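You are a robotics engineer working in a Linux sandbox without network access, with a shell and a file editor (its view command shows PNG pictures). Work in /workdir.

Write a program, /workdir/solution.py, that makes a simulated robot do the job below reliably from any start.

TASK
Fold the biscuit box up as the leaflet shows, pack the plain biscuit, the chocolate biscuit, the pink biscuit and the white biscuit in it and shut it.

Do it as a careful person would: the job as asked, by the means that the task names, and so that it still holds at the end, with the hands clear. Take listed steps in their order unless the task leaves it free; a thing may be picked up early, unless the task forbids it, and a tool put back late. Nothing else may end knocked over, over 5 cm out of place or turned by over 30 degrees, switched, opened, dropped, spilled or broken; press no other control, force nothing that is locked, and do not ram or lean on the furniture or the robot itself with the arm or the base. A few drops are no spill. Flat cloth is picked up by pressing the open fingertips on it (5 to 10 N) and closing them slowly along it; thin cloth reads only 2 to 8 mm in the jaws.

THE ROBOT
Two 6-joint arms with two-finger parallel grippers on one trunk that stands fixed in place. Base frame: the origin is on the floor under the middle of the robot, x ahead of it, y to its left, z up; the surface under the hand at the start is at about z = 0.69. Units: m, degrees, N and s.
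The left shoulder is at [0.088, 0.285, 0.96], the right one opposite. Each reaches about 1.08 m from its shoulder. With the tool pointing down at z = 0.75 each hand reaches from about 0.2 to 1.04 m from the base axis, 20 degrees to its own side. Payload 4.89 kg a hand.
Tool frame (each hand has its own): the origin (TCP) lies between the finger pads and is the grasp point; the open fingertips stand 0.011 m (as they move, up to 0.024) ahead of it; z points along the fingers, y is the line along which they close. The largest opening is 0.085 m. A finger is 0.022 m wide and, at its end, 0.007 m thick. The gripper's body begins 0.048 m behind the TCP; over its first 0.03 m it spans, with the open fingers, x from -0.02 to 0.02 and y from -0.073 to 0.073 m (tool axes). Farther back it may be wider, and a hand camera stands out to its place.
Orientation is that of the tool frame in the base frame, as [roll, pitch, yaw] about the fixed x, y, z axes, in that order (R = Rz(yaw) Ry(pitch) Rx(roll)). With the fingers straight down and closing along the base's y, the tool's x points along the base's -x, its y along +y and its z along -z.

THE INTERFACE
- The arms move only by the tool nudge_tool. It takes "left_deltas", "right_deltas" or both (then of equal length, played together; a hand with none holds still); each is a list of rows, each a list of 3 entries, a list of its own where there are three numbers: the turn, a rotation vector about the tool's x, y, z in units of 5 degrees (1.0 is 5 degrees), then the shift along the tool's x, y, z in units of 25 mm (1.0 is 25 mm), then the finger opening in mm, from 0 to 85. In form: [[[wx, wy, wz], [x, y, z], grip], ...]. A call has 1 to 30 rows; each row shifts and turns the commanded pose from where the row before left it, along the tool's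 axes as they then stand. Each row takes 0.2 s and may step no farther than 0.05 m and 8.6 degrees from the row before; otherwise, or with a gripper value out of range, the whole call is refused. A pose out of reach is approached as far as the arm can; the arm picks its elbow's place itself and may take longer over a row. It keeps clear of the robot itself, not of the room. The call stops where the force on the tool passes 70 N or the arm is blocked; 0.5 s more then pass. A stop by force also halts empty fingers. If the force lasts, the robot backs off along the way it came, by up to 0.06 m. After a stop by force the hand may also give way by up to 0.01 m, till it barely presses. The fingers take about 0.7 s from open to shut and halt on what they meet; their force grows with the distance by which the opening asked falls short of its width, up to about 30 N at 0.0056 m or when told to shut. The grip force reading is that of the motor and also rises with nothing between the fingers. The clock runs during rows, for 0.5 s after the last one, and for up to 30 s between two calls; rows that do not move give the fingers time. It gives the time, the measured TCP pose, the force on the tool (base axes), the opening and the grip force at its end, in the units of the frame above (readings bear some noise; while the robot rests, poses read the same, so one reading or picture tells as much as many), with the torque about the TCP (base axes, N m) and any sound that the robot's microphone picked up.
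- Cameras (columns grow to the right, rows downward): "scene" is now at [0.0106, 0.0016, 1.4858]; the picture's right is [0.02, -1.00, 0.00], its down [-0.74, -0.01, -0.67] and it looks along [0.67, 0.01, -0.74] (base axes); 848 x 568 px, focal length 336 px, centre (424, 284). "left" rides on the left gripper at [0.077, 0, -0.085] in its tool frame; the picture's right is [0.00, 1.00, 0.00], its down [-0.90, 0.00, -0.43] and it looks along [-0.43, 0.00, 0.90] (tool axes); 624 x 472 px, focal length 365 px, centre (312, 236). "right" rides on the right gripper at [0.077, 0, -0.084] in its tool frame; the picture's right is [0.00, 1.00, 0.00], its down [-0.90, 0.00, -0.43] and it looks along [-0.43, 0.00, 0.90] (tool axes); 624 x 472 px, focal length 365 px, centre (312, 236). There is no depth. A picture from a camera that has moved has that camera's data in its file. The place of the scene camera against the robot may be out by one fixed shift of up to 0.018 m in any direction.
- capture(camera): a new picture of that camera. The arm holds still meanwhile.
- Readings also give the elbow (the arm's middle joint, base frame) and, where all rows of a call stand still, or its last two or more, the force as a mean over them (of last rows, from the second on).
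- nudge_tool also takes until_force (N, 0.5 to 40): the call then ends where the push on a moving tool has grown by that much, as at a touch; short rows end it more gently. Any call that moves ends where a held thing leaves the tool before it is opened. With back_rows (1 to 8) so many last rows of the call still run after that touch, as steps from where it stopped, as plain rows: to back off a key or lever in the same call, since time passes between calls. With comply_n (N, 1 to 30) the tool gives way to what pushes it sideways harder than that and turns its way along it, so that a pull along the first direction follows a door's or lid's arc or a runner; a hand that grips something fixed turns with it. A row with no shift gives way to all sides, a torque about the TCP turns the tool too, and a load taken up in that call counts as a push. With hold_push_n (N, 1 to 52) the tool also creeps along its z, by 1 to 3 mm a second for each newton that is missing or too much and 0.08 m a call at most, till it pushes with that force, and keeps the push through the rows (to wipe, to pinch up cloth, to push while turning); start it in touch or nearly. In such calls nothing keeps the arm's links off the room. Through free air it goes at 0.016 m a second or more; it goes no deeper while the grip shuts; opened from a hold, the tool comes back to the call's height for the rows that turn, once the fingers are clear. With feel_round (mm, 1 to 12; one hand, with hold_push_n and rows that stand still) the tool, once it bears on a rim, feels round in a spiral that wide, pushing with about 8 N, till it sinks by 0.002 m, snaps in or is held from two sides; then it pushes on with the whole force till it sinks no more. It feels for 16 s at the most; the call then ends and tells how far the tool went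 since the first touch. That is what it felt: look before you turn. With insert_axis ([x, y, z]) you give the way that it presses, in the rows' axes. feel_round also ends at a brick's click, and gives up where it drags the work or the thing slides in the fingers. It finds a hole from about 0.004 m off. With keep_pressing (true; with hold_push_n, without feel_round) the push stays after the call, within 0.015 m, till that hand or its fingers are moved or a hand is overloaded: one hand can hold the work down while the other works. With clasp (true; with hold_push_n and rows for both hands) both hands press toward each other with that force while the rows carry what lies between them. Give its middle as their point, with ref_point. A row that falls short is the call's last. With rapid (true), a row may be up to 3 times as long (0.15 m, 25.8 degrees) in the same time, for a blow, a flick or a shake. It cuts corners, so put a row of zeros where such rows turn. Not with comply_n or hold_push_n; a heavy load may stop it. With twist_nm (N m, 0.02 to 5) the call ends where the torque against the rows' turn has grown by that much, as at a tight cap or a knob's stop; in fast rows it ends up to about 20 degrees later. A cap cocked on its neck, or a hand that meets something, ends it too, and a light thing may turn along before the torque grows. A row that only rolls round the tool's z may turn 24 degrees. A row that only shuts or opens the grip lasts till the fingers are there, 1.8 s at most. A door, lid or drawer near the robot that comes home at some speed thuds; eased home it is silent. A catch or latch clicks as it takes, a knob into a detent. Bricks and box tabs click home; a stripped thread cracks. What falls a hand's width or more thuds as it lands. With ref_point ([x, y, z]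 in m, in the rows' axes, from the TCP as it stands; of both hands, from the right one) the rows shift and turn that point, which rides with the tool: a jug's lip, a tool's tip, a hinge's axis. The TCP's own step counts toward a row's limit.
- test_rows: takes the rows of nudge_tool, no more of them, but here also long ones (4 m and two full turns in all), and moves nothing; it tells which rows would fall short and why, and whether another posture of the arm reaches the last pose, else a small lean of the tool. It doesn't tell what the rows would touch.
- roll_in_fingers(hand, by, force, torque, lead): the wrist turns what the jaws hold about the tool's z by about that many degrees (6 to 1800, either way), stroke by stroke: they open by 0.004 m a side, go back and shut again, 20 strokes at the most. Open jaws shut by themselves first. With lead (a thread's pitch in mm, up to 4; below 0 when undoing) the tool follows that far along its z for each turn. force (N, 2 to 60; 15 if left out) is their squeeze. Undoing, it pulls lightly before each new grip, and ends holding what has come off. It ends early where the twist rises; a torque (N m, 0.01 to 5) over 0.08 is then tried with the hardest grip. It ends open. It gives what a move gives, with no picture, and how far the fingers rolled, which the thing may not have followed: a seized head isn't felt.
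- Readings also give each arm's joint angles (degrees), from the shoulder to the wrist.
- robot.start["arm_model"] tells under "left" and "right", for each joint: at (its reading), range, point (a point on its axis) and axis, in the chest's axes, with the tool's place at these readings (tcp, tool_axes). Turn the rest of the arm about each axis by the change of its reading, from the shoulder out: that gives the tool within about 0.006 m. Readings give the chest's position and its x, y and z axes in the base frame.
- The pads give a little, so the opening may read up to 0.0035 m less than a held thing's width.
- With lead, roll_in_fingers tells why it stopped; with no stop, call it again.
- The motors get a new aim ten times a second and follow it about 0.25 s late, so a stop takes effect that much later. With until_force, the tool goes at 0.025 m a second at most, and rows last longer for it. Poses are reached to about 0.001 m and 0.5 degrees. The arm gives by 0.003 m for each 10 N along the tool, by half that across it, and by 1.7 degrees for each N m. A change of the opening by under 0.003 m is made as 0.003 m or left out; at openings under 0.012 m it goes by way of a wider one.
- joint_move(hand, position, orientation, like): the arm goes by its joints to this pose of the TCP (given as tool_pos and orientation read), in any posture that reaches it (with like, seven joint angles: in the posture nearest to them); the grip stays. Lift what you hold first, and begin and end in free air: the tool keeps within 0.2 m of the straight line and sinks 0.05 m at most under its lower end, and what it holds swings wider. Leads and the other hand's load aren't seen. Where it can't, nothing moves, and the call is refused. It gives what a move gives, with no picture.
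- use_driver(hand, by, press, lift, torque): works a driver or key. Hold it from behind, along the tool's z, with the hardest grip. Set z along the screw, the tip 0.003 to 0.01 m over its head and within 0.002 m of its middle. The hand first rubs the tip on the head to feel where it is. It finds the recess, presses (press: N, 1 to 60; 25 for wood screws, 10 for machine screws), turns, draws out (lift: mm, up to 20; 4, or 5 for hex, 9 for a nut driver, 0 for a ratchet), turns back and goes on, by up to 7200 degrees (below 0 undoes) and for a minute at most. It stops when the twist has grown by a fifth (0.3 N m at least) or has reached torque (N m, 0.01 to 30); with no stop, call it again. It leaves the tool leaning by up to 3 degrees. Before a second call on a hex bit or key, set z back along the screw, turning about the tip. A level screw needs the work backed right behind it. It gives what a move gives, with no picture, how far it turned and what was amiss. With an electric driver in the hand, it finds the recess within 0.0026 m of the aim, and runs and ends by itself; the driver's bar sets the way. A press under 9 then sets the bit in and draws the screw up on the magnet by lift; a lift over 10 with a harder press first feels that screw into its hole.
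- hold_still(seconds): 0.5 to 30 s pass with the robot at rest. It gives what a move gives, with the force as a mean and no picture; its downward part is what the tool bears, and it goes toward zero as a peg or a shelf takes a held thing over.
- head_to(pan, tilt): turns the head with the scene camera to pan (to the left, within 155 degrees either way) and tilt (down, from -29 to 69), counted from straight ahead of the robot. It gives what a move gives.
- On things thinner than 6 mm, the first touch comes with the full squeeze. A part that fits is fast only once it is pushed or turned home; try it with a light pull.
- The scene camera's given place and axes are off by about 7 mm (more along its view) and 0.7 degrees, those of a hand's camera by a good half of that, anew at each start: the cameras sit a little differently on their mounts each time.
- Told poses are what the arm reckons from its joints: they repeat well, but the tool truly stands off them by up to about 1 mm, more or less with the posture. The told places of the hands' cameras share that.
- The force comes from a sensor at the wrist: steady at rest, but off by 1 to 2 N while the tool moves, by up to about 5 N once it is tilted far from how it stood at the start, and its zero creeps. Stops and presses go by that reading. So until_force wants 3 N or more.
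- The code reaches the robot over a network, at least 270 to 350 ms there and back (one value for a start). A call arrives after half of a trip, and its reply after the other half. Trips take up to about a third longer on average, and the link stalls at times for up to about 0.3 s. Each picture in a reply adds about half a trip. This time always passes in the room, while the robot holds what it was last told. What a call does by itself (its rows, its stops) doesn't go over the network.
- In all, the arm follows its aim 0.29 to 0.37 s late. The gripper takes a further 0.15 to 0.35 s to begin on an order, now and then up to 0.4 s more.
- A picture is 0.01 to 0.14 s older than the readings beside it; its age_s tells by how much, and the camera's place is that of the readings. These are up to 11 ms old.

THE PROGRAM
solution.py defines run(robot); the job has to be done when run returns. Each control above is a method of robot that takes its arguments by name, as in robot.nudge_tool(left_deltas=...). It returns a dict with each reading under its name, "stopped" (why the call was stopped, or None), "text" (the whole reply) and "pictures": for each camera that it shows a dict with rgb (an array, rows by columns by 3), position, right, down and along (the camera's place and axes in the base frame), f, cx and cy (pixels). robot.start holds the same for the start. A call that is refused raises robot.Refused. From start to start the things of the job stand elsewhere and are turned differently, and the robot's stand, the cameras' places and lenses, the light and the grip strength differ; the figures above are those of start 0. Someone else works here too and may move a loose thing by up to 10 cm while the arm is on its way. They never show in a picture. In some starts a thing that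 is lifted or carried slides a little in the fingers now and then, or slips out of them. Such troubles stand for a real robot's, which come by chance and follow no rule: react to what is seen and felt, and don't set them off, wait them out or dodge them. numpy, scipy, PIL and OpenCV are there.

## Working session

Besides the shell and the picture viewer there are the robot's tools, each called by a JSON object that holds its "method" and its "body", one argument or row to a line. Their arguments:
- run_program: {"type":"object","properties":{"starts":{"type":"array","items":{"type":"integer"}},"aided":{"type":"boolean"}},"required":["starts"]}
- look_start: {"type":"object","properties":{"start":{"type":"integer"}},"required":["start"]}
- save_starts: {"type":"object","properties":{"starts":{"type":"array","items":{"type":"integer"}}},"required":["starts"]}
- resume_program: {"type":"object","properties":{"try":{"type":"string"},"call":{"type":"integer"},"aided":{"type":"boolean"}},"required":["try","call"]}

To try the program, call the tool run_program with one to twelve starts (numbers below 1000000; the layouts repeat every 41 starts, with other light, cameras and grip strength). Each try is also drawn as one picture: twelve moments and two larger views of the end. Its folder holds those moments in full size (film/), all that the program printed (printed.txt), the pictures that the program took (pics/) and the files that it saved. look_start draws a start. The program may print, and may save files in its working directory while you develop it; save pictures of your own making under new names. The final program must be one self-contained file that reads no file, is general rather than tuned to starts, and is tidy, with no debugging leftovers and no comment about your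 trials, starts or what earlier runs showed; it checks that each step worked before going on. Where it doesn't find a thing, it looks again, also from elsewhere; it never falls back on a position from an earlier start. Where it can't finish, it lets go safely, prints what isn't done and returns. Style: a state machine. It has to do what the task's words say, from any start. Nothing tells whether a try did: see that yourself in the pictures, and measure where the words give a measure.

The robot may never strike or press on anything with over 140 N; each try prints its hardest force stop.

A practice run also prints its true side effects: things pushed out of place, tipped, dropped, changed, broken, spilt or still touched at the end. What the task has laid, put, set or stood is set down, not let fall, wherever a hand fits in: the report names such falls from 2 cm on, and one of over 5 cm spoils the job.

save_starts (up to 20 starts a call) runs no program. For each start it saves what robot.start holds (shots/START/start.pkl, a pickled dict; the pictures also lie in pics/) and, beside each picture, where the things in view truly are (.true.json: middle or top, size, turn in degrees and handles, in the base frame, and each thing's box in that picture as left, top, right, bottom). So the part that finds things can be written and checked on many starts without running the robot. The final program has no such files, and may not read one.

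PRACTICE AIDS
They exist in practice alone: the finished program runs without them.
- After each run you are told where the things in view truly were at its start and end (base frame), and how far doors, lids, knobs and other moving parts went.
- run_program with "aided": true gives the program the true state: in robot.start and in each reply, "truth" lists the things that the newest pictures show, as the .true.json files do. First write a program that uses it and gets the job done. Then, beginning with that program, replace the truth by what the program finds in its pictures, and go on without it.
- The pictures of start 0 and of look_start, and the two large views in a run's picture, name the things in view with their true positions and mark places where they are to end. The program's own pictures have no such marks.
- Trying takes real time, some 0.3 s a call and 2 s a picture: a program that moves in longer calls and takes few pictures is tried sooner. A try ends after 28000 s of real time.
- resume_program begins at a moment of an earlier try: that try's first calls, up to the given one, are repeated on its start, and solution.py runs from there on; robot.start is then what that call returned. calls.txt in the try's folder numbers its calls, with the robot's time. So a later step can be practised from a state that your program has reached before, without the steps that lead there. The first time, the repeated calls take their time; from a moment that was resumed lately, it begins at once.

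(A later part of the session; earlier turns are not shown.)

```bash
cd /workdir; ls; wc -l p1_base.py p2_sight.py p3_job.py
```

```text
__pycache__
dev.py
go.sh
job.py
kin.py
l.sh
lib0.py
mk.sh
p1_base.py
p2_sight.py
p3_job.py
pics
runs
s.sh
shots
solution.py
start0
steps.py
tools.py
v.sh
w
  374 p1_base.py
  288 p2_sight.py
  650 p3_job.py
 1312 total
```

```bash
cd /workdir; cat p2_sight.py
```

```text
# ---------------------------------------------------------------------------- sight

CARD_TINT = 0.16                # how much yellower than the counter the card is
DARK = 55                       # what is darker than this is taken for the robot's own gripper
MOUNT_DOUBT = {"scene": vec(9, 9, 14, 0.7, 0.7, 0.7), "left": vec(4, 4, 5, 0.4, 0.4, 0.4),
               "right": vec(4, 4, 5, 0.4, 0.4, 0.4)}


class Camera:
    """What has been learned about a camera: its mount's error and the colour it gives the counter."""

    def __init__(self, name):
        self.name, self.mount, self.counter_tint, self.counter_colour = name, np.zeros(6), None, None


def colour_of(rgb):
    """Brightness, red against green and green against blue, all as logarithms."""
    red, green, blue = np.moveaxis(np.log(rgb + 7), -1, 0)
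    return np.stack([(red + green + blue) / 3, red - green, green - blue], -1)


class Picture:
    def __init__(self, shot, camera):
        self.camera, self.focus, self.centre = camera, shot["f"], vec(shot["cx"], shot["cy"]) - 0.5
        self.told_origin = np.array(shot["position"]) * 1000 - COUNTER
        self.told_axes = np.column_stack([shot["right"], shot["down"], shot["along"]])
        self.rgb = np.asarray(shot["rgb"], np.float32)[..., :3] + 1
        smooth = cv2.GaussianBlur(self.rgb, (0, 0), 1.0)
        self.light = smooth.mean(2)
        tint = np.log(smooth[..., :2].mean(2) / smooth[..., 2])
        if camera.counter_tint is None:
            self.learn_counter(smooth, tint)
        self.tint = tint - camera.counter_tint
        self.yellow = self.rgb[..., :2].mean(2) - np.exp(camera.counter_tint) * self.rgb[..., 2]

    def learn_counter(self, rgb, tint):
        """The counter has the commonest tint on the work top that has the card's tint beside it."""
        spots = np.stack(np.meshgrid(np.arange(550, 950, 4), np.arange(-500, 200, 4), [0]), -1).reshape(-1, 3)
        pixels = self.project(spots)
        columns, rows = np.int32(pixels[self.sample(self.light, pixels, 0) > DARK]).T
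        counts, bounds = np.histogram(tint[rows, columns], np.arange(-0.4, 0.7, 0.005))
        counts, gap = gaussian_filter1d(counts.astype(float), 3), round(CARD_TINT / 0.005)
        self.camera.counter_tint = bounds[np.argmax(counts[:-gap] ** 2 * counts[gap:])] + 0.0025
        bare = np.abs(tint[rows, columns] - self.camera.counter_tint) < 0.03
        self.camera.counter_colour = np.median(colour_of(rgb[rows, columns][bare]), 0)

    def viewpoint(self, mount=None):
        mount = self.camera.mount if mount is None else mount
        return (self.told_origin + self.told_axes @ mount[:3],
                self.told_axes @ Rotation.from_rotvec(mount[3:], degrees=True).as_matrix())

    def project(self, points, mount=None):
        origin, axes = self.viewpoint(mount)
        seen = (points - origin) @ axes
        return self.centre + self.focus * seen[..., :2] / np.maximum(seen[..., 2:], 10)

    @staticmethod
    def sample(image, pixels, outside=np.nan):
        return map_coordinates(image, [pixels[..., 1], pixels[..., 0]], order=1, cval=outside)

    def from_above(self, xs, ys, z, frame=WORLD):
        """The picture laid onto a level plane: rows go with xs and columns with ys."""
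        grid = np.stack(np.meshgrid(xs, ys, [z], indexing="ij"), -1)[:, :, 0]
        pixels = np.float32(self.project(frame.to_world(grid)))
        return cv2.remap(self.rgb, pixels[..., 0], pixels[..., 1], cv2.INTER_LINEAR)

    def cardness(self):
        """+1 where card shows, -1 where something else does, 0 where the gripper hides it."""
        card = (self.tint > CARD_TINT * 0.6) & (self.tint < CARD_TINT * 2.8)
        return np.where(self.light < DARK, 0, np.where(card, 1, -1)).astype(np.float32)

    def outline_of(self, place, angles, mount=None):
        """The mask of the pixels that the box would cover."""
        mask = np.zeros(self.light.shape, np.uint8)
        for faces in solids(angles).values():
            lower, upper = (np.int32(np.round(self.project(place.to_world(face), mount) * 16)) for face in faces)
            walls = np.stack([lower, np.roll(lower, 1, 0), np.roll(upper, 1, 0), upper], 1)
            for polygon in (lower, upper, *walls):
                cv2.fillPoly(mask, [polygon], 1, shift=4)
        return mask


Matches = namedtuple("Matches", "points owners pixels normals expected")


def match_outline(picture, place, angles, span, mount=None):
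    """Pair points of the box's silhouette with the card's edge, found within `span` pixels of them."""
    def pixels_of(points):
        return picture.project(place.to_world(folded(points, RIM_OWNER, angles)), mount)

    middle = pixels_of(RIM)
    along = pixels_of(RIM + RIM_DIRECTION) - middle
    normals = along[:, ::-1] * (1, -1) / (np.linalg.norm(along, axis=1, keepdims=True) + 1e-9)
    mask = picture.outline_of(place, angles, mount).astype(np.float32)
    normals *= np.sign(picture.sample(mask, middle - 5 * normals, 0)
                       - picture.sample(mask, middle + 5 * normals, 0))[:, None]
    outer_face = np.sign(((pixels_of(RIM + UP) - middle) * normals).sum(1))
    points = RIM + UP * CARD * outer_face[:, None]
    pixels = pixels_of(points)

    def probe(image, offsets, outside=np.nan):
        return picture.sample(image, pixels[:, None] + normals[:, None] * np.reshape(offsets, (-1, 1)), outside)

    offsets = np.arange(-span - 4, span + 4.1, 0.5)
    usable = (probe(mask, [2, 4, 7]) < 0.5).all(1) & (probe(mask, [-2, -4]) > 0.5).all(1)
    usable &= (probe(picture.light, [-5, -3, 3, 5], 0) > DARK).all(1)
    drop = -gaussian_filter1d(np.nan_to_num(probe(picture.yellow, offsets)), 2.5, order=1)
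    best, rows = drop[:, 7:-7].argmax(1) + 7, np.arange(len(points))
    before, peak, after = (drop[rows, best + k] for k in (-1, 0, 1))
    offset = offsets[best] + np.clip(0.25 * (before - after) / (before - 2 * peak + after - 1e-9), -0.5, 0.5)
    pixels = pixels + normals * offset[:, None]
    inner, outer = probe(picture.tint, [-3.5, 3.5]).T
    found = usable & (inner > CARD_TINT * 0.6) & (outer < CARD_TINT * 0.7) & (inner - outer > CARD_TINT * 0.35)
    found &= (probe(picture.light, [-4, 4], 0) > DARK).all(1)
    return Matches(points[found], RIM_OWNER[found], pixels[found], normals[found], usable.sum())


Fit = namedtuple("Fit", "place angles mount support share doubt")


def fit_box(pictures, place, angles, loose=(), calibrate=False, place_doubt=(30, 30, 10), spans=(16, 8, 4, 3)):
    """Fit the box's place, the angles of the `loose` panels and, if asked, the camera's mount."""
    camera = pictures[0].camera
    start = np.r_[place, [angles[name] for name in loose], np.zeros(6 * calibrate)]
    doubt = np.r_[place_doubt, np.full(len(loose), 4.0), MOUNT_DOUBT[camera.name][:6 * calibrate]]

    def unpack(x):
        return Place(*x[:3]), {**angles, **dict(zip(loose, x[3:]))}, x[-6:] if calibrate else camera.mount

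    def errors(x):
        place, angles, mount = unpack(x)
        return np.concatenate(
            [((picture.project(place.to_world(folded(m.points, m.owners, angles)), mount) - m.pixels)
              * m.normals).sum(1) for picture, m in zip(pictures, matches)])

    def costs(x):
        misses = errors(x)
        return np.r_[0.5 * misses / np.sqrt(1 + (misses / tolerance) ** 2), (x - start) / doubt]

    x = start.copy()
    for span in spans:
        matches = [match_outline(picture, *unpack(x)[:2], span, unpack(x)[2]) for picture in pictures]
        tolerance = span / 2.5
        solution = least_squares(costs, x, x_scale=doubt, max_nfev=10)
        x = solution.x
    support = int((np.abs(errors(x)) < 1.5).sum())
    spread = np.sqrt(np.diag(np.linalg.inv(solution.jac.T @ solution.jac)))
    return Fit(*unpack(x), support, support / max(1, sum(m.expected for m in matches)),
               max(spread[0], spread[1], spread[2] * 2))


def trusted(fit):
    return fit.support >= 35 and fit.share >= 0.55 and fit.doubt < 2.0


def search_box(picture, angles, around, reach, turn):
    """The place within `reach` and `turn` of a given one where the box best covers the card in view."""
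    inside = folded(FACE, FACE_OWNER, angles)
    footprint = np.ones((140, 100), np.uint8)
    corner = vec(-280, -250)
    for faces in solids(angles).values():
        cv2.fillPoly(footprint, [np.int32(np.round((faces[0][:, :2] - corner)[:, ::-1] / 5))], 0)
    distance = cv2.distanceTransform(footprint, cv2.DIST_L2, 3) * 5
    ring = np.argwhere((distance > 10) & (distance < 26))[::6] * 5 + corner
    probes = np.r_[inside[::2], np.c_[ring, np.zeros(len(ring))]]
    weights = np.r_[np.full(len(inside[::2]), 1 / len(inside[::2])), np.full(len(ring), -1 / len(ring))]
    cardness = np.pad(picture.cardness(), 1)
    limit = np.array(cardness.shape[::-1]) - 1

    def best_near(centre, reach, turn, step, turn_step):
        offsets = sweep(-reach, reach, step)
        spots = np.stack(np.meshgrid(centre.x + offsets, centre.y + offsets, [0]), -1).reshape(-1, 3)
        results = []
        for heading in centre.heading + sweep(-turn, turn, turn_step):
            pixels = picture.project(spots[:, None] + probes @ turned(UP, heading).T)
            columns, rows = np.moveaxis(np.clip(np.int32(pixels + 1.5), 0, limit), -1, 0)
            scores = cardness[rows, columns] @ weights
            results.append((scores.max(), Place(*spots[scores.argmax(), :2], heading)))
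        return max(results)[1]

    return best_near(best_near(around, reach, turn, 16, 6), 16, 6, 4, 1.5)


def left_unfolded(picture, place, angles, name):
    """Whether card shows where this panel would stick out, had it not been folded."""
    outside = cv2.dilate(picture.outline_of(place, angles), np.ones((11, 11), np.uint8)) == 0
    cardness = picture.cardness()
    for share in (0, 0.2, 0.4, 0.6):
        extra = (picture.outline_of(place, {**angles, name: angles[name] * share}) > 0) & outside & (cardness != 0)
        if extra.sum() > 250 and cardness[extra].mean() > 0.6:
            return True
    return False


BISCUIT_RADIUS = 26.0
# The colour of each biscuit against the counter's, how far it may be off, and the height that it shows at.
Looks = namedtuple("Looks", "colour spread height")
BISCUITS = {"plain": Looks((-0.2, 0.25, 0.52), (0.50, 0.08, 0.12), 27),
            "chocolate": Looks((-1.08, 0.245, 0.13), (0.40, 0.06, 0.08), 26),
            "pink": Looks((-0.05, 0.47, -0.13), (0.50, 0.14, 0.10), 29),
            "white": Looks((0.3, 0.025, 0.035), (0.22, 0.035, 0.035), 29)}


def find_biscuit(picture, kind, around, reach):
    """The middle of the biscuit of this kind within `reach` of a point, or None if it doesn't show."""
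    looks, cell = BISCUITS[kind], 1.5
    xs, ys = (np.arange(-reach - 45, reach + 45, cell) + middle for middle in around[:2])
    plan = cv2.GaussianBlur(picture.from_above(xs, ys, looks.height), (0, 0), 1.0)
    misfit = (colour_of(plan) - picture.camera.counter_colour - looks.colour) / looks.spread
    alike = np.float32(np.exp(-(misfit ** 2).sum(2) ** 2 / 16))
    radius = np.hypot(*np.mgrid[-27:28, -27:28]) * cell
    disc, ring = radius < BISCUIT_RADIUS - 1, (radius > BISCUIT_RADIUS + 1) & (radius < BISCUIT_RADIUS + 14)
    score = cv2.filter2D(alike, -1, np.float32(disc / disc.sum() - ring / ring.sum()))[30:-30, 30:-30]
    if score.max() < 0.45:
        return None
    row, column = np.array(np.unravel_index(score.argmax(), score.shape)) + 30
    weights = alike[row - 27:row + 28, column - 27:column + 28] * (radius < BISCUIT_RADIUS + 5)
    offset = (np.mgrid[-27:28, -27:28] * weights).sum((1, 2)) / weights.sum() * cell
    return vec(xs[row] + offset[0], ys[column] + offset[1], 0)


class Worktop:
    """The counter as the head camera sees it: its front edge and the outlines of what stands on it."""
    CELL = 4.0
    XS, YS = np.arange(300, 1200, CELL), np.arange(-900, 500, CELL)

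    def __init__(self, picture, blank):
        plan = cv2.GaussianBlur(np.log(picture.from_above(self.XS, self.YS, 0) + 20), (0, 0), 1.0)
        along_x, along_y = (np.abs(np.gradient(plan, axis=axis)).max(2) for axis in (0, 1))
        own = np.zeros(along_x.shape, np.uint8)
        for faces in solids(FLAT).values():
            cv2.fillPoly(own, [self.cells(blank.to_world(faces[0]))[:, ::-1].copy()], 1)
        free = cv2.dilate(own, np.ones((7, 7), np.uint8)) == 0
        self.edge = self.find_front_edge(along_x * free, blank)
        grid = np.stack(np.meshgrid(self.XS, self.YS, [0], indexing="ij"), -1)[:, :, 0]
        lines = (np.hypot(along_x, along_y) > 0.035) & free & (self.depth(grid) > 16)
        _, labels, stats, _ = cv2.connectedComponentsWithStats(np.uint8(lines))
        things = lines & (stats[labels, cv2.CC_STAT_AREA] > 25)
        self.room = cv2.distanceTransform(np.uint8(~things), cv2.DIST_L2, 5) * self.CELL

    def cells(self, points):
        cells = np.int32(np.round((points[..., :2] - (self.XS[0], self.YS[0])) / self.CELL))
        return np.clip(cells, 0, (len(self.XS) - 1, len(self.YS) - 1))

    def find_front_edge(self, steps, blank):
        """A frame on the farthest long straight line that runs across in front of the blank."""
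        across = np.arange(-420, 420, self.CELL)
        depths = np.arange(-320, -60, 2.0)
        grid = np.stack(np.meshgrid(depths, across, [0], indexing="ij"), -1)[:, :, 0]
        strengths = {}
        for heading in sweep(-12, 12, 0.5):
            rows, columns = np.moveaxis(self.cells(Place(blank.x, blank.y, heading).to_world(grid)), -1, 0)
            strengths[heading] = np.minimum(steps[rows, columns], 0.04).mean(1)
        heading = max(strengths, key=lambda h: np.sum(np.diff(strengths[h]) ** 2))
        strength = strengths[heading]
        strong = np.flatnonzero(strength > (strength.max() + np.median(strength)) / 2)
        origin = Place(blank.x, blank.y, heading).to_world((depths[strong[-1]] - 4, 0, 0))
        return Place(*origin[:2], heading)

    def depth(self, points):
        """How far behind the front edge these points lie."""
        return self.edge.from_world(points)[..., 0]

    def best_place(self, wish, turn, zones, reaches):
        """The place near `wish` that keeps the zones (box frame) free and the box on the counter.

        `reaches` lists (side, point of the box frame, least and greatest distance from that arm's base).
        """
        zone = np.array([(u, v, 0) for u0, u1, v0, v1 in zones
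                         for u in sweep(u0, u1, 12) for v in sweep(v0, v1, 12)])
        base = np.array([(u, v, 0) for u in (-HALF_LENGTH, HALF_LENGTH) for v in (-HALF_WIDTH, HALF_WIDTH)])
        spots = np.stack(np.meshgrid(wish.x + sweep(-80, 160, 8), wish.y + sweep(-240, 120, 8), [0]), -1)
        spots = spots.reshape(-1, 1, 3)
        options = []
        for heading in wish.heading + sweep(-turn, turn, 5):
            spin = turned(UP, heading).T
            room = self.room[tuple(np.moveaxis(self.cells(spots + zone @ spin), -1, 0))]
            cost = np.hypot(spots[:, 0, 0] - wish.x, spots[:, 0, 1] - wish.y) + 3 * abs(heading - wish.heading)
            cost += 30 * np.maximum(0, 9 - room).sum(1) + 3 * np.maximum(0, 25 - room.min(1))
            margin = self.depth(spots + base @ spin).min(1)
            cost += 30 * np.maximum(0, 18 - margin) + 2 * np.maximum(0, 40 - margin)
            for side, point, least, most in reaches:
                distance = np.linalg.norm(spots[:, 0] + vec(*point, 0) @ spin - (60, side * 420, 0), axis=1)
                cost += 12 * (np.maximum(0, distance - most) + np.maximum(0, least - distance))
            options.append((cost.min(), Place(*spots[cost.argmin(), 0, :2], heading)))
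        return min(options)[1]
```

```bash
cd /workdir; cat p1_base.py
```

```text
"""Fold a mailer box from its flat blank, pack four biscuits in it and shut it.

Lengths are in mm and angles in degrees. The world frame is the robot's base frame with z = 0 on
the counter. The box frame has its origin under the middle of the box's base, u from the front
wall towards the lid and v to the left of that.
"""
import re
from collections import namedtuple
from enum import Enum

import cv2
import numpy as np
from scipy.ndimage import gaussian_filter1d, map_coordinates
from scipy.optimize import least_squares
from scipy.spatial.transform import Rotation

COUNTER = np.array([0.0, 0.0, 690.0])
UP = np.array([0.0, 0.0, 1.0])


class Setback(Exception):
    """A step has not worked; its state may be tried again."""


# ---------------------------------------------------------------------------- geometry

def vec(*parts):
    return np.array(parts, float)


def cos_sin(angle):
    return np.cos(np.radians(angle)), np.sin(np.radians(angle))


def level(heading):
    """The level unit vector with this heading."""
    return vec(*cos_sin(heading), 0)


def upright(angle):
    """The unit vector in the u-z plane that rises from +u by this angle."""
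    c, s = cos_sin(angle)
    return vec(c, 0, s)


def turned(axis, angle):
    return Rotation.from_rotvec(np.radians(angle) * np.asarray(axis, float)).as_matrix()


def wrap(angle):
    return (angle + 180) % 360 - 180


def sweep(start, end, step):
    """Angles from start to end, both included, at most a step apart."""
    return np.linspace(start, end, int(np.ceil(abs(end - start) / step)) + 1)


class Place(namedtuple("Place", "x y heading")):
    """A frame that lies on the counter."""

    def to_world(self, points):
        return np.asarray(points, float) @ turned(UP, self.heading).T + (self.x, self.y, 0)

    def from_world(self, points):
        return (np.asarray(points, float) - (self.x, self.y, 0)) @ turned(UP, self.heading)

    def apart(self, other):
        """Distance and turn between two places."""
        return np.hypot(self.x - other.x, self.y - other.y), abs(wrap(self.heading - other.heading))


WORLD = Place(0.0, 0.0, 0.0)


# ---------------------------------------------------------------------------- the box

CARD = 1.5                      # half the thickness of the card
HALF_LENGTH, HALF_WIDTH = 76.5, 86.5
WALL = 51.2                     # height of a wall from crease to crease
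EAR_HINGE, EAR_FOOT = 73.2, 89.5
ROLLED_WALL = -73.0             # u of the middle of the finished front wall
LID_END, FLAP_END = 270.3, 312.6
WING_HINGE, WING = 82.0, 42.7
LEFT, RIGHT = 1, -1
NAME = {LEFT: "left", RIGHT: "right"}

# A panel folds up about the line through `hinge` that is square to the heading `out`.
Panel = namedtuple("Panel", "parent hinge out outline")


def mirrored(half):
    return half + [(u, -v) for u, v in reversed(half)]


def blank_panels():
    panels = {
        "base": Panel(None, (0, 0), 0, mirrored([(-76.5, 86.5), (76.5, 86.5)])),
        "front wall": Panel("base", (-76.5, 0), 180, mirrored([(-128.1, 88), (-76.5, 88)])),
        "wall top": Panel("front wall", (-128.1, 0), 180, mirrored([(-134.6, 84), (-128.1, 84)])),
        "inner wall": Panel("wall top", (-134.6, 0), 180, mirrored(
            [(-183.2, 30), (-186, 31), (-186, 63), (-183.2, 65), (-183.2, 81), (-134.6, 84)])),
        "back wall": Panel("base", (76.5, 0), 0, mirrored([(76.5, 86.5), (127.8, 86.5)])),
        "lid": Panel("back wall", (127.8, 0), 0, mirrored([(127.8, 82.5), (LID_END, 82.5)])),
        "flap": Panel("lid", (LID_END, 0), 0, mirrored([(LID_END, 77), (FLAP_END, 65)])),
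    }
    for side, name in NAME.items():
        def own(points):
            return [(u, side * v) for u, v in points]
        panels[f"{name} side"] = Panel("base", (0, side * HALF_WIDTH), side * 90, own(
            [(-74, 86.5), (-74, 137.5), (73, 137.5), (73, 86.5)]))
        panels[f"{name} front ear"] = Panel(f"{name} side", (-74, 0), 180, own(
            [(-74, 89.5), (-133, 89.5), (-133, 125.5), (-113.3, 135.5), (-74, 135.5)]))
        panels[f"{name} back ear"] = Panel(f"{name} side", (73, 0), 0, own(
            [(73, 89.5), (131.6, 89.5), (131.6, 125.5), (111.8, 135.5), (73, 135.5)]))
        panels[f"{name} wing"] = Panel("lid", (0, side * WING_HINGE), side * 90, own(
            [(134, 82), (135.5, 90), (141.4, 100.2), (158, 113), (180.6, 124.7), (246.7, 124.7), (263.5, 82)]))
    return panels


PANELS = blank_panels()
FLAT = {name: 0.0 for name in PANELS}


def panel_frames(angles):
    """For each panel, the turn and shift that take it from the flat blank to its folded place."""
    frames = {}
    for name, panel in PANELS.items():
        turn, shift = frames.get(panel.parent, (np.eye(3), np.zeros(3)))
        hinge = vec(*panel.hinge, CARD)
        fold = turned(level(panel.out - 90), angles[name])
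        frames[name] = turn @ fold, turn @ (hinge - fold @ hinge) + shift
    return frames


def folded(points, owners, angles):
    """Points of the flat blank, each on the panel named in `owners`, where folding takes them."""
    result = np.empty_like(points)
    for name, (turn, shift) in panel_frames(angles).items():
        own = owners == name
        result[own] = points[own] @ turn.T + shift
    return result


def rim_samples(spacing=4.0):
    """Points along the outline of every panel, with the outline's direction and the panel's name."""
    points, directions, owners = [], [], []
    for name, panel in PANELS.items():
        corners = np.c_[panel.outline, np.full(len(panel.outline), CARD)]
        for a, b in zip(corners, np.roll(corners, -1, 0)):
            length = np.linalg.norm(b - a)
            for along in np.arange(3, length - 2.5, spacing):
                points.append(a + (b - a) * along / length)
                directions.append((b - a) / length)
                owners.append(name)
    return np.array(points), np.array(directions), np.array(owners)


def face_samples(spacing=18.0):
    """Points well inside the panels, and the panel of each."""
    points, owners = [], []
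    for name, panel in PANELS.items():
        outline = np.float32(panel.outline)
        low, high = outline.min(0) + 7, outline.max(0) - 7
        for u in sweep(low[0], high[0], spacing):
            for v in sweep(low[1], high[1], spacing):
                if cv2.pointPolygonTest(outline, (float(u), float(v)), True) > 5:
                    points.append((u, v, CARD))
                    owners.append(name)
    return np.array(points), np.array(owners)


RIM, RIM_DIRECTION, RIM_OWNER = rim_samples()
FACE, FACE_OWNER = face_samples()


def solids(angles):
    """Each panel's two faces as polygons in the box frame."""
    return {name: [np.c_[PANELS[name].outline, np.full(len(PANELS[name].outline), z)] @ turn.T + shift
                   for z in (0, 2 * CARD)]
            for name, (turn, shift) in panel_frames(angles).items()}


# ---------------------------------------------------------------------------- the hands

FINGER_HALF_WIDTH, FINGER_THICKNESS = 11.0, 7.0
STIFFNESS = 2.6                 # N for each mm that the fingertips are held back from their aim
POINTING_DOWN = np.diag([-1.0, 1.0, -1.0])

# A waypoint; what is left out stays as it is. `at` is the point midway between the fingertips and
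# `yaw` the heading of the hand's side that is away from its camera. With `lean` the fingertips
# are ahead of the wrist along that heading, with `roll` to the left of it.
To = namedtuple("To", "at yaw lean roll grip", defaults=(None,) * 5)


def attitude(yaw, lean, roll):
    return Rotation.from_euler("ZYX", [yaw, -lean, roll], degrees=True).as_matrix() @ POINTING_DOWN


def tips_ahead(opening):
    """How far the fingertips stand ahead of the TCP at this opening."""
    return 24 - 57 * (0.995 - np.sqrt(1 - (opening / 114 - 0.1) ** 2))


class Hand:
    """One arm, moved through waypoints in the frame that its rig works in."""

    def __init__(self, rig, side):
        self.rig, self.side, self.name = rig, side, NAME[side]
        self.pressing = False
        self.aim = vec(0, 0, 0, 0, 0, 0, min(85, round(self.width)))
        self.aim = self.measured()

    @property
    def width(self):
        return self.rig.readings[f"{self.name}_width"] * 1000

    @property
    def force(self):
        return np.array(self.rig.readings[f"{self.name}_wrist_force"]) @ turned(UP, self.rig.frame.heading)

    @property
    def tip(self):
        return self.rig.frame.from_world(self.aim[:3])

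    @property
    def true_tip(self):
        return self.rig.frame.from_world(self.measured()[:3])

    @property
    def axis(self):
        """The way that the fingers point."""
        return attitude(self.aim[3] - self.rig.frame.heading, *self.aim[4:6])[:, 2]

    def measured(self):
        readings = self.rig.readings
        turn = Rotation.from_euler("xyz", readings[f"{self.name}_orientation"], degrees=True).as_matrix()
        yaw, pitch, roll = Rotation.from_matrix(turn @ POINTING_DOWN).as_euler("ZYX", degrees=True)
        tip = np.array(readings[f"{self.name}_tool_pos"]) * 1000 - COUNTER + turn[:, 2] * tips_ahead(self.aim[6])
        return np.r_[tip, self.aim[3] + wrap(yaw - self.aim[3]), -pitch, roll, self.aim[6]]

    def plan(self, waypoints, frame, step, turn):
        """The aims, one for each row, that lead through the waypoints."""
        aims = [self.aim]
        for to in waypoints:
            goal = aims[-1].copy()
            if to.at is not None:
                goal[:3] = frame.to_world(to.at)
            yaw = None if to.yaw is None else to.yaw + frame.heading
            for index, value in enumerate((yaw, to.lean, to.roll, to.grip), 3):
                if value is not None:
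                    goal[index] = value
            change = goal - aims[-1]
            count = max(np.linalg.norm(change[:3]) / step, np.linalg.norm(change[3:6]) / turn, 1)
            aims += list(np.linspace(aims[-1], goal, int(np.ceil(count - 1e-6)) + 1)[1:])
        return aims[1:]

    def rows(self, aims):
        def pose(aim):
            turn = attitude(*aim[3:6])
            return aim[:3] - turn[:, 2] * tips_ahead(aim[6]), turn

        rows, (position, turn) = [], pose(self.aim)
        for aim in aims:
            new_position, new_turn = pose(aim)
            spin = Rotation.from_matrix(turn.T @ new_turn).as_rotvec(degrees=True)
            rows.append([list(spin / 5), list(turn.T @ (new_position - position) / 25), float(aim[6])])
            position, turn = new_position, new_turn
        return rows

    def move(self, *waypoints, step=35, turn=7, frame=None, **options):
        """Go through the waypoints. Returns whether a touch asked for by until_force ended the move."""
        self.pressing = False
        other = self.rig.hands[-self.side]
        aims = self.plan(waypoints, frame or self.rig.frame, step, turn)
        interruptions = 0
        while aims:
            batch = aims[:30]
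            reply = self.rig.call("nudge_tool", **{f"{self.name}_deltas": self.rows(batch)}, **options)
            if not other.pressing:
                other.aim = other.measured()
            stop, short = reply["stopped"], "out of reach" in reply["text"]
            if not stop and not short:
                self.aim, aims = batch[-1], aims[30:]
                continue
            row = re.search(r"row (\d+)", stop or "")
            done = int(row.group(1)) if row else len(batch)
            self.aim = batch[min(done, len(batch)) - 1]
            self.aim = self.measured()
            if short:
                raise Setback(f"the {self.name} hand cannot reach a pose")
            if "as much as was asked" in stop:
                return True
            interruptions += 1
            if "held thing" not in stop or interruptions > 8:
                raise Setback(f"the {self.name} hand was {stop}")
            rest = [To(aim[:3], *aim[3:]) for aim in aims[max(done - 1, 0):]]
            aims = self.plan(rest, WORLD, step, turn)
        return False

    def shift(self, by, **options):
        return self.move(To(self.tip + by), **options)

    def travel(self, *waypoints, **options):
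        """A move through free air, with what is left of the arm's error taken out at its end."""
        self.move(*waypoints, **options)
        goal, reached = self.aim, self.measured()
        if np.linalg.norm(goal[:3] - reached[:3]) > 1.5:
            self.aim = reached
            self.move(To(goal[:3], *goal[3:]), frame=WORLD)

    def over(self, at, yaw, lean=0, roll=0, grip=0, height=100, frame=None):
        """Rise to a safe height, cross to above a point and come down to it."""
        frame = frame or self.rig.frame
        here = frame.from_world(self.aim[:3])
        height = max(height, at[2])
        self.travel(To((here[0], here[1], max(height, here[2]))),
                    To((at[0], at[1], height), yaw, lean, roll, grip), To(at), frame=frame)

    def dwell(self, seconds):
        """Keep the pose, and the push that goes with it."""
        self.move(*[To()] * round(seconds / 0.2))

        self.move(To(grip=opening), To(), To(), To())

    def press(self, force, rounds=3):
        """Press straight down and go on while the other hand works; further rounds ease any sideways drag."""
        for _ in range(rounds):
            eased = self.aim.copy()
            if self.pressing:
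                eased[:2] += (turned(UP, self.rig.frame.heading) @ self.force)[:2] / STIFFNESS
            reply = self.rig.call("nudge_tool", **{f"{self.name}_deltas": self.rows([eased] * 6)}, hold_push_n=force,
                                  keep_pressing=True, insert_axis=list(attitude(*self.aim[3:6]).T @ -UP))
            self.aim, self.pressing = self.measured(), True
            if reply["stopped"] or self.force[2] < force / 2:
                raise Setback(f"the {self.name} hand has not come to bear on the box")
            if np.linalg.norm(self.force[:2]) < force / 8:
                return

    def let_go(self, opening=None, distance=70):
        """Ease the push, open the fingers if asked to, and draw the hand back along them."""
        if self.pressing:
            self.shift(UP * (self.force[2] / STIFFNESS + 2), step=5)
            if self.force[2] > 4:
                self.shift(UP * (self.force[2] / STIFFNESS + 2), step=5)
            self.aim = self.measured()
        if opening is not None:
            self.set_grip(opening)
        self.shift(-self.axis * distance, step=15)
        self.aim = self.measured()


class Rig:
    """The robot: its newest readings, its two hands, and the frame that they work in."""

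    def __init__(self, robot):
        self.robot, self.readings, self.frame = robot, robot.start, WORLD
        self.calls = self.clicks = 0
        self.hands = {side: Hand(self, side) for side in NAME}

    def call(self, control, **arguments):
        self.calls += 1
        try:
            reply = getattr(self.robot, control)(**arguments)
        except self.robot.Refused as refusal:
            raise Setback(f"the robot refused a call: {refusal}") from refusal
        self.clicks += reply["text"].count("click")
        if "left_tool_pos" in reply:
            self.readings = reply
        return reply

    def capture(self, camera):
        return self.call("capture", camera=camera)["pictures"][camera]
```

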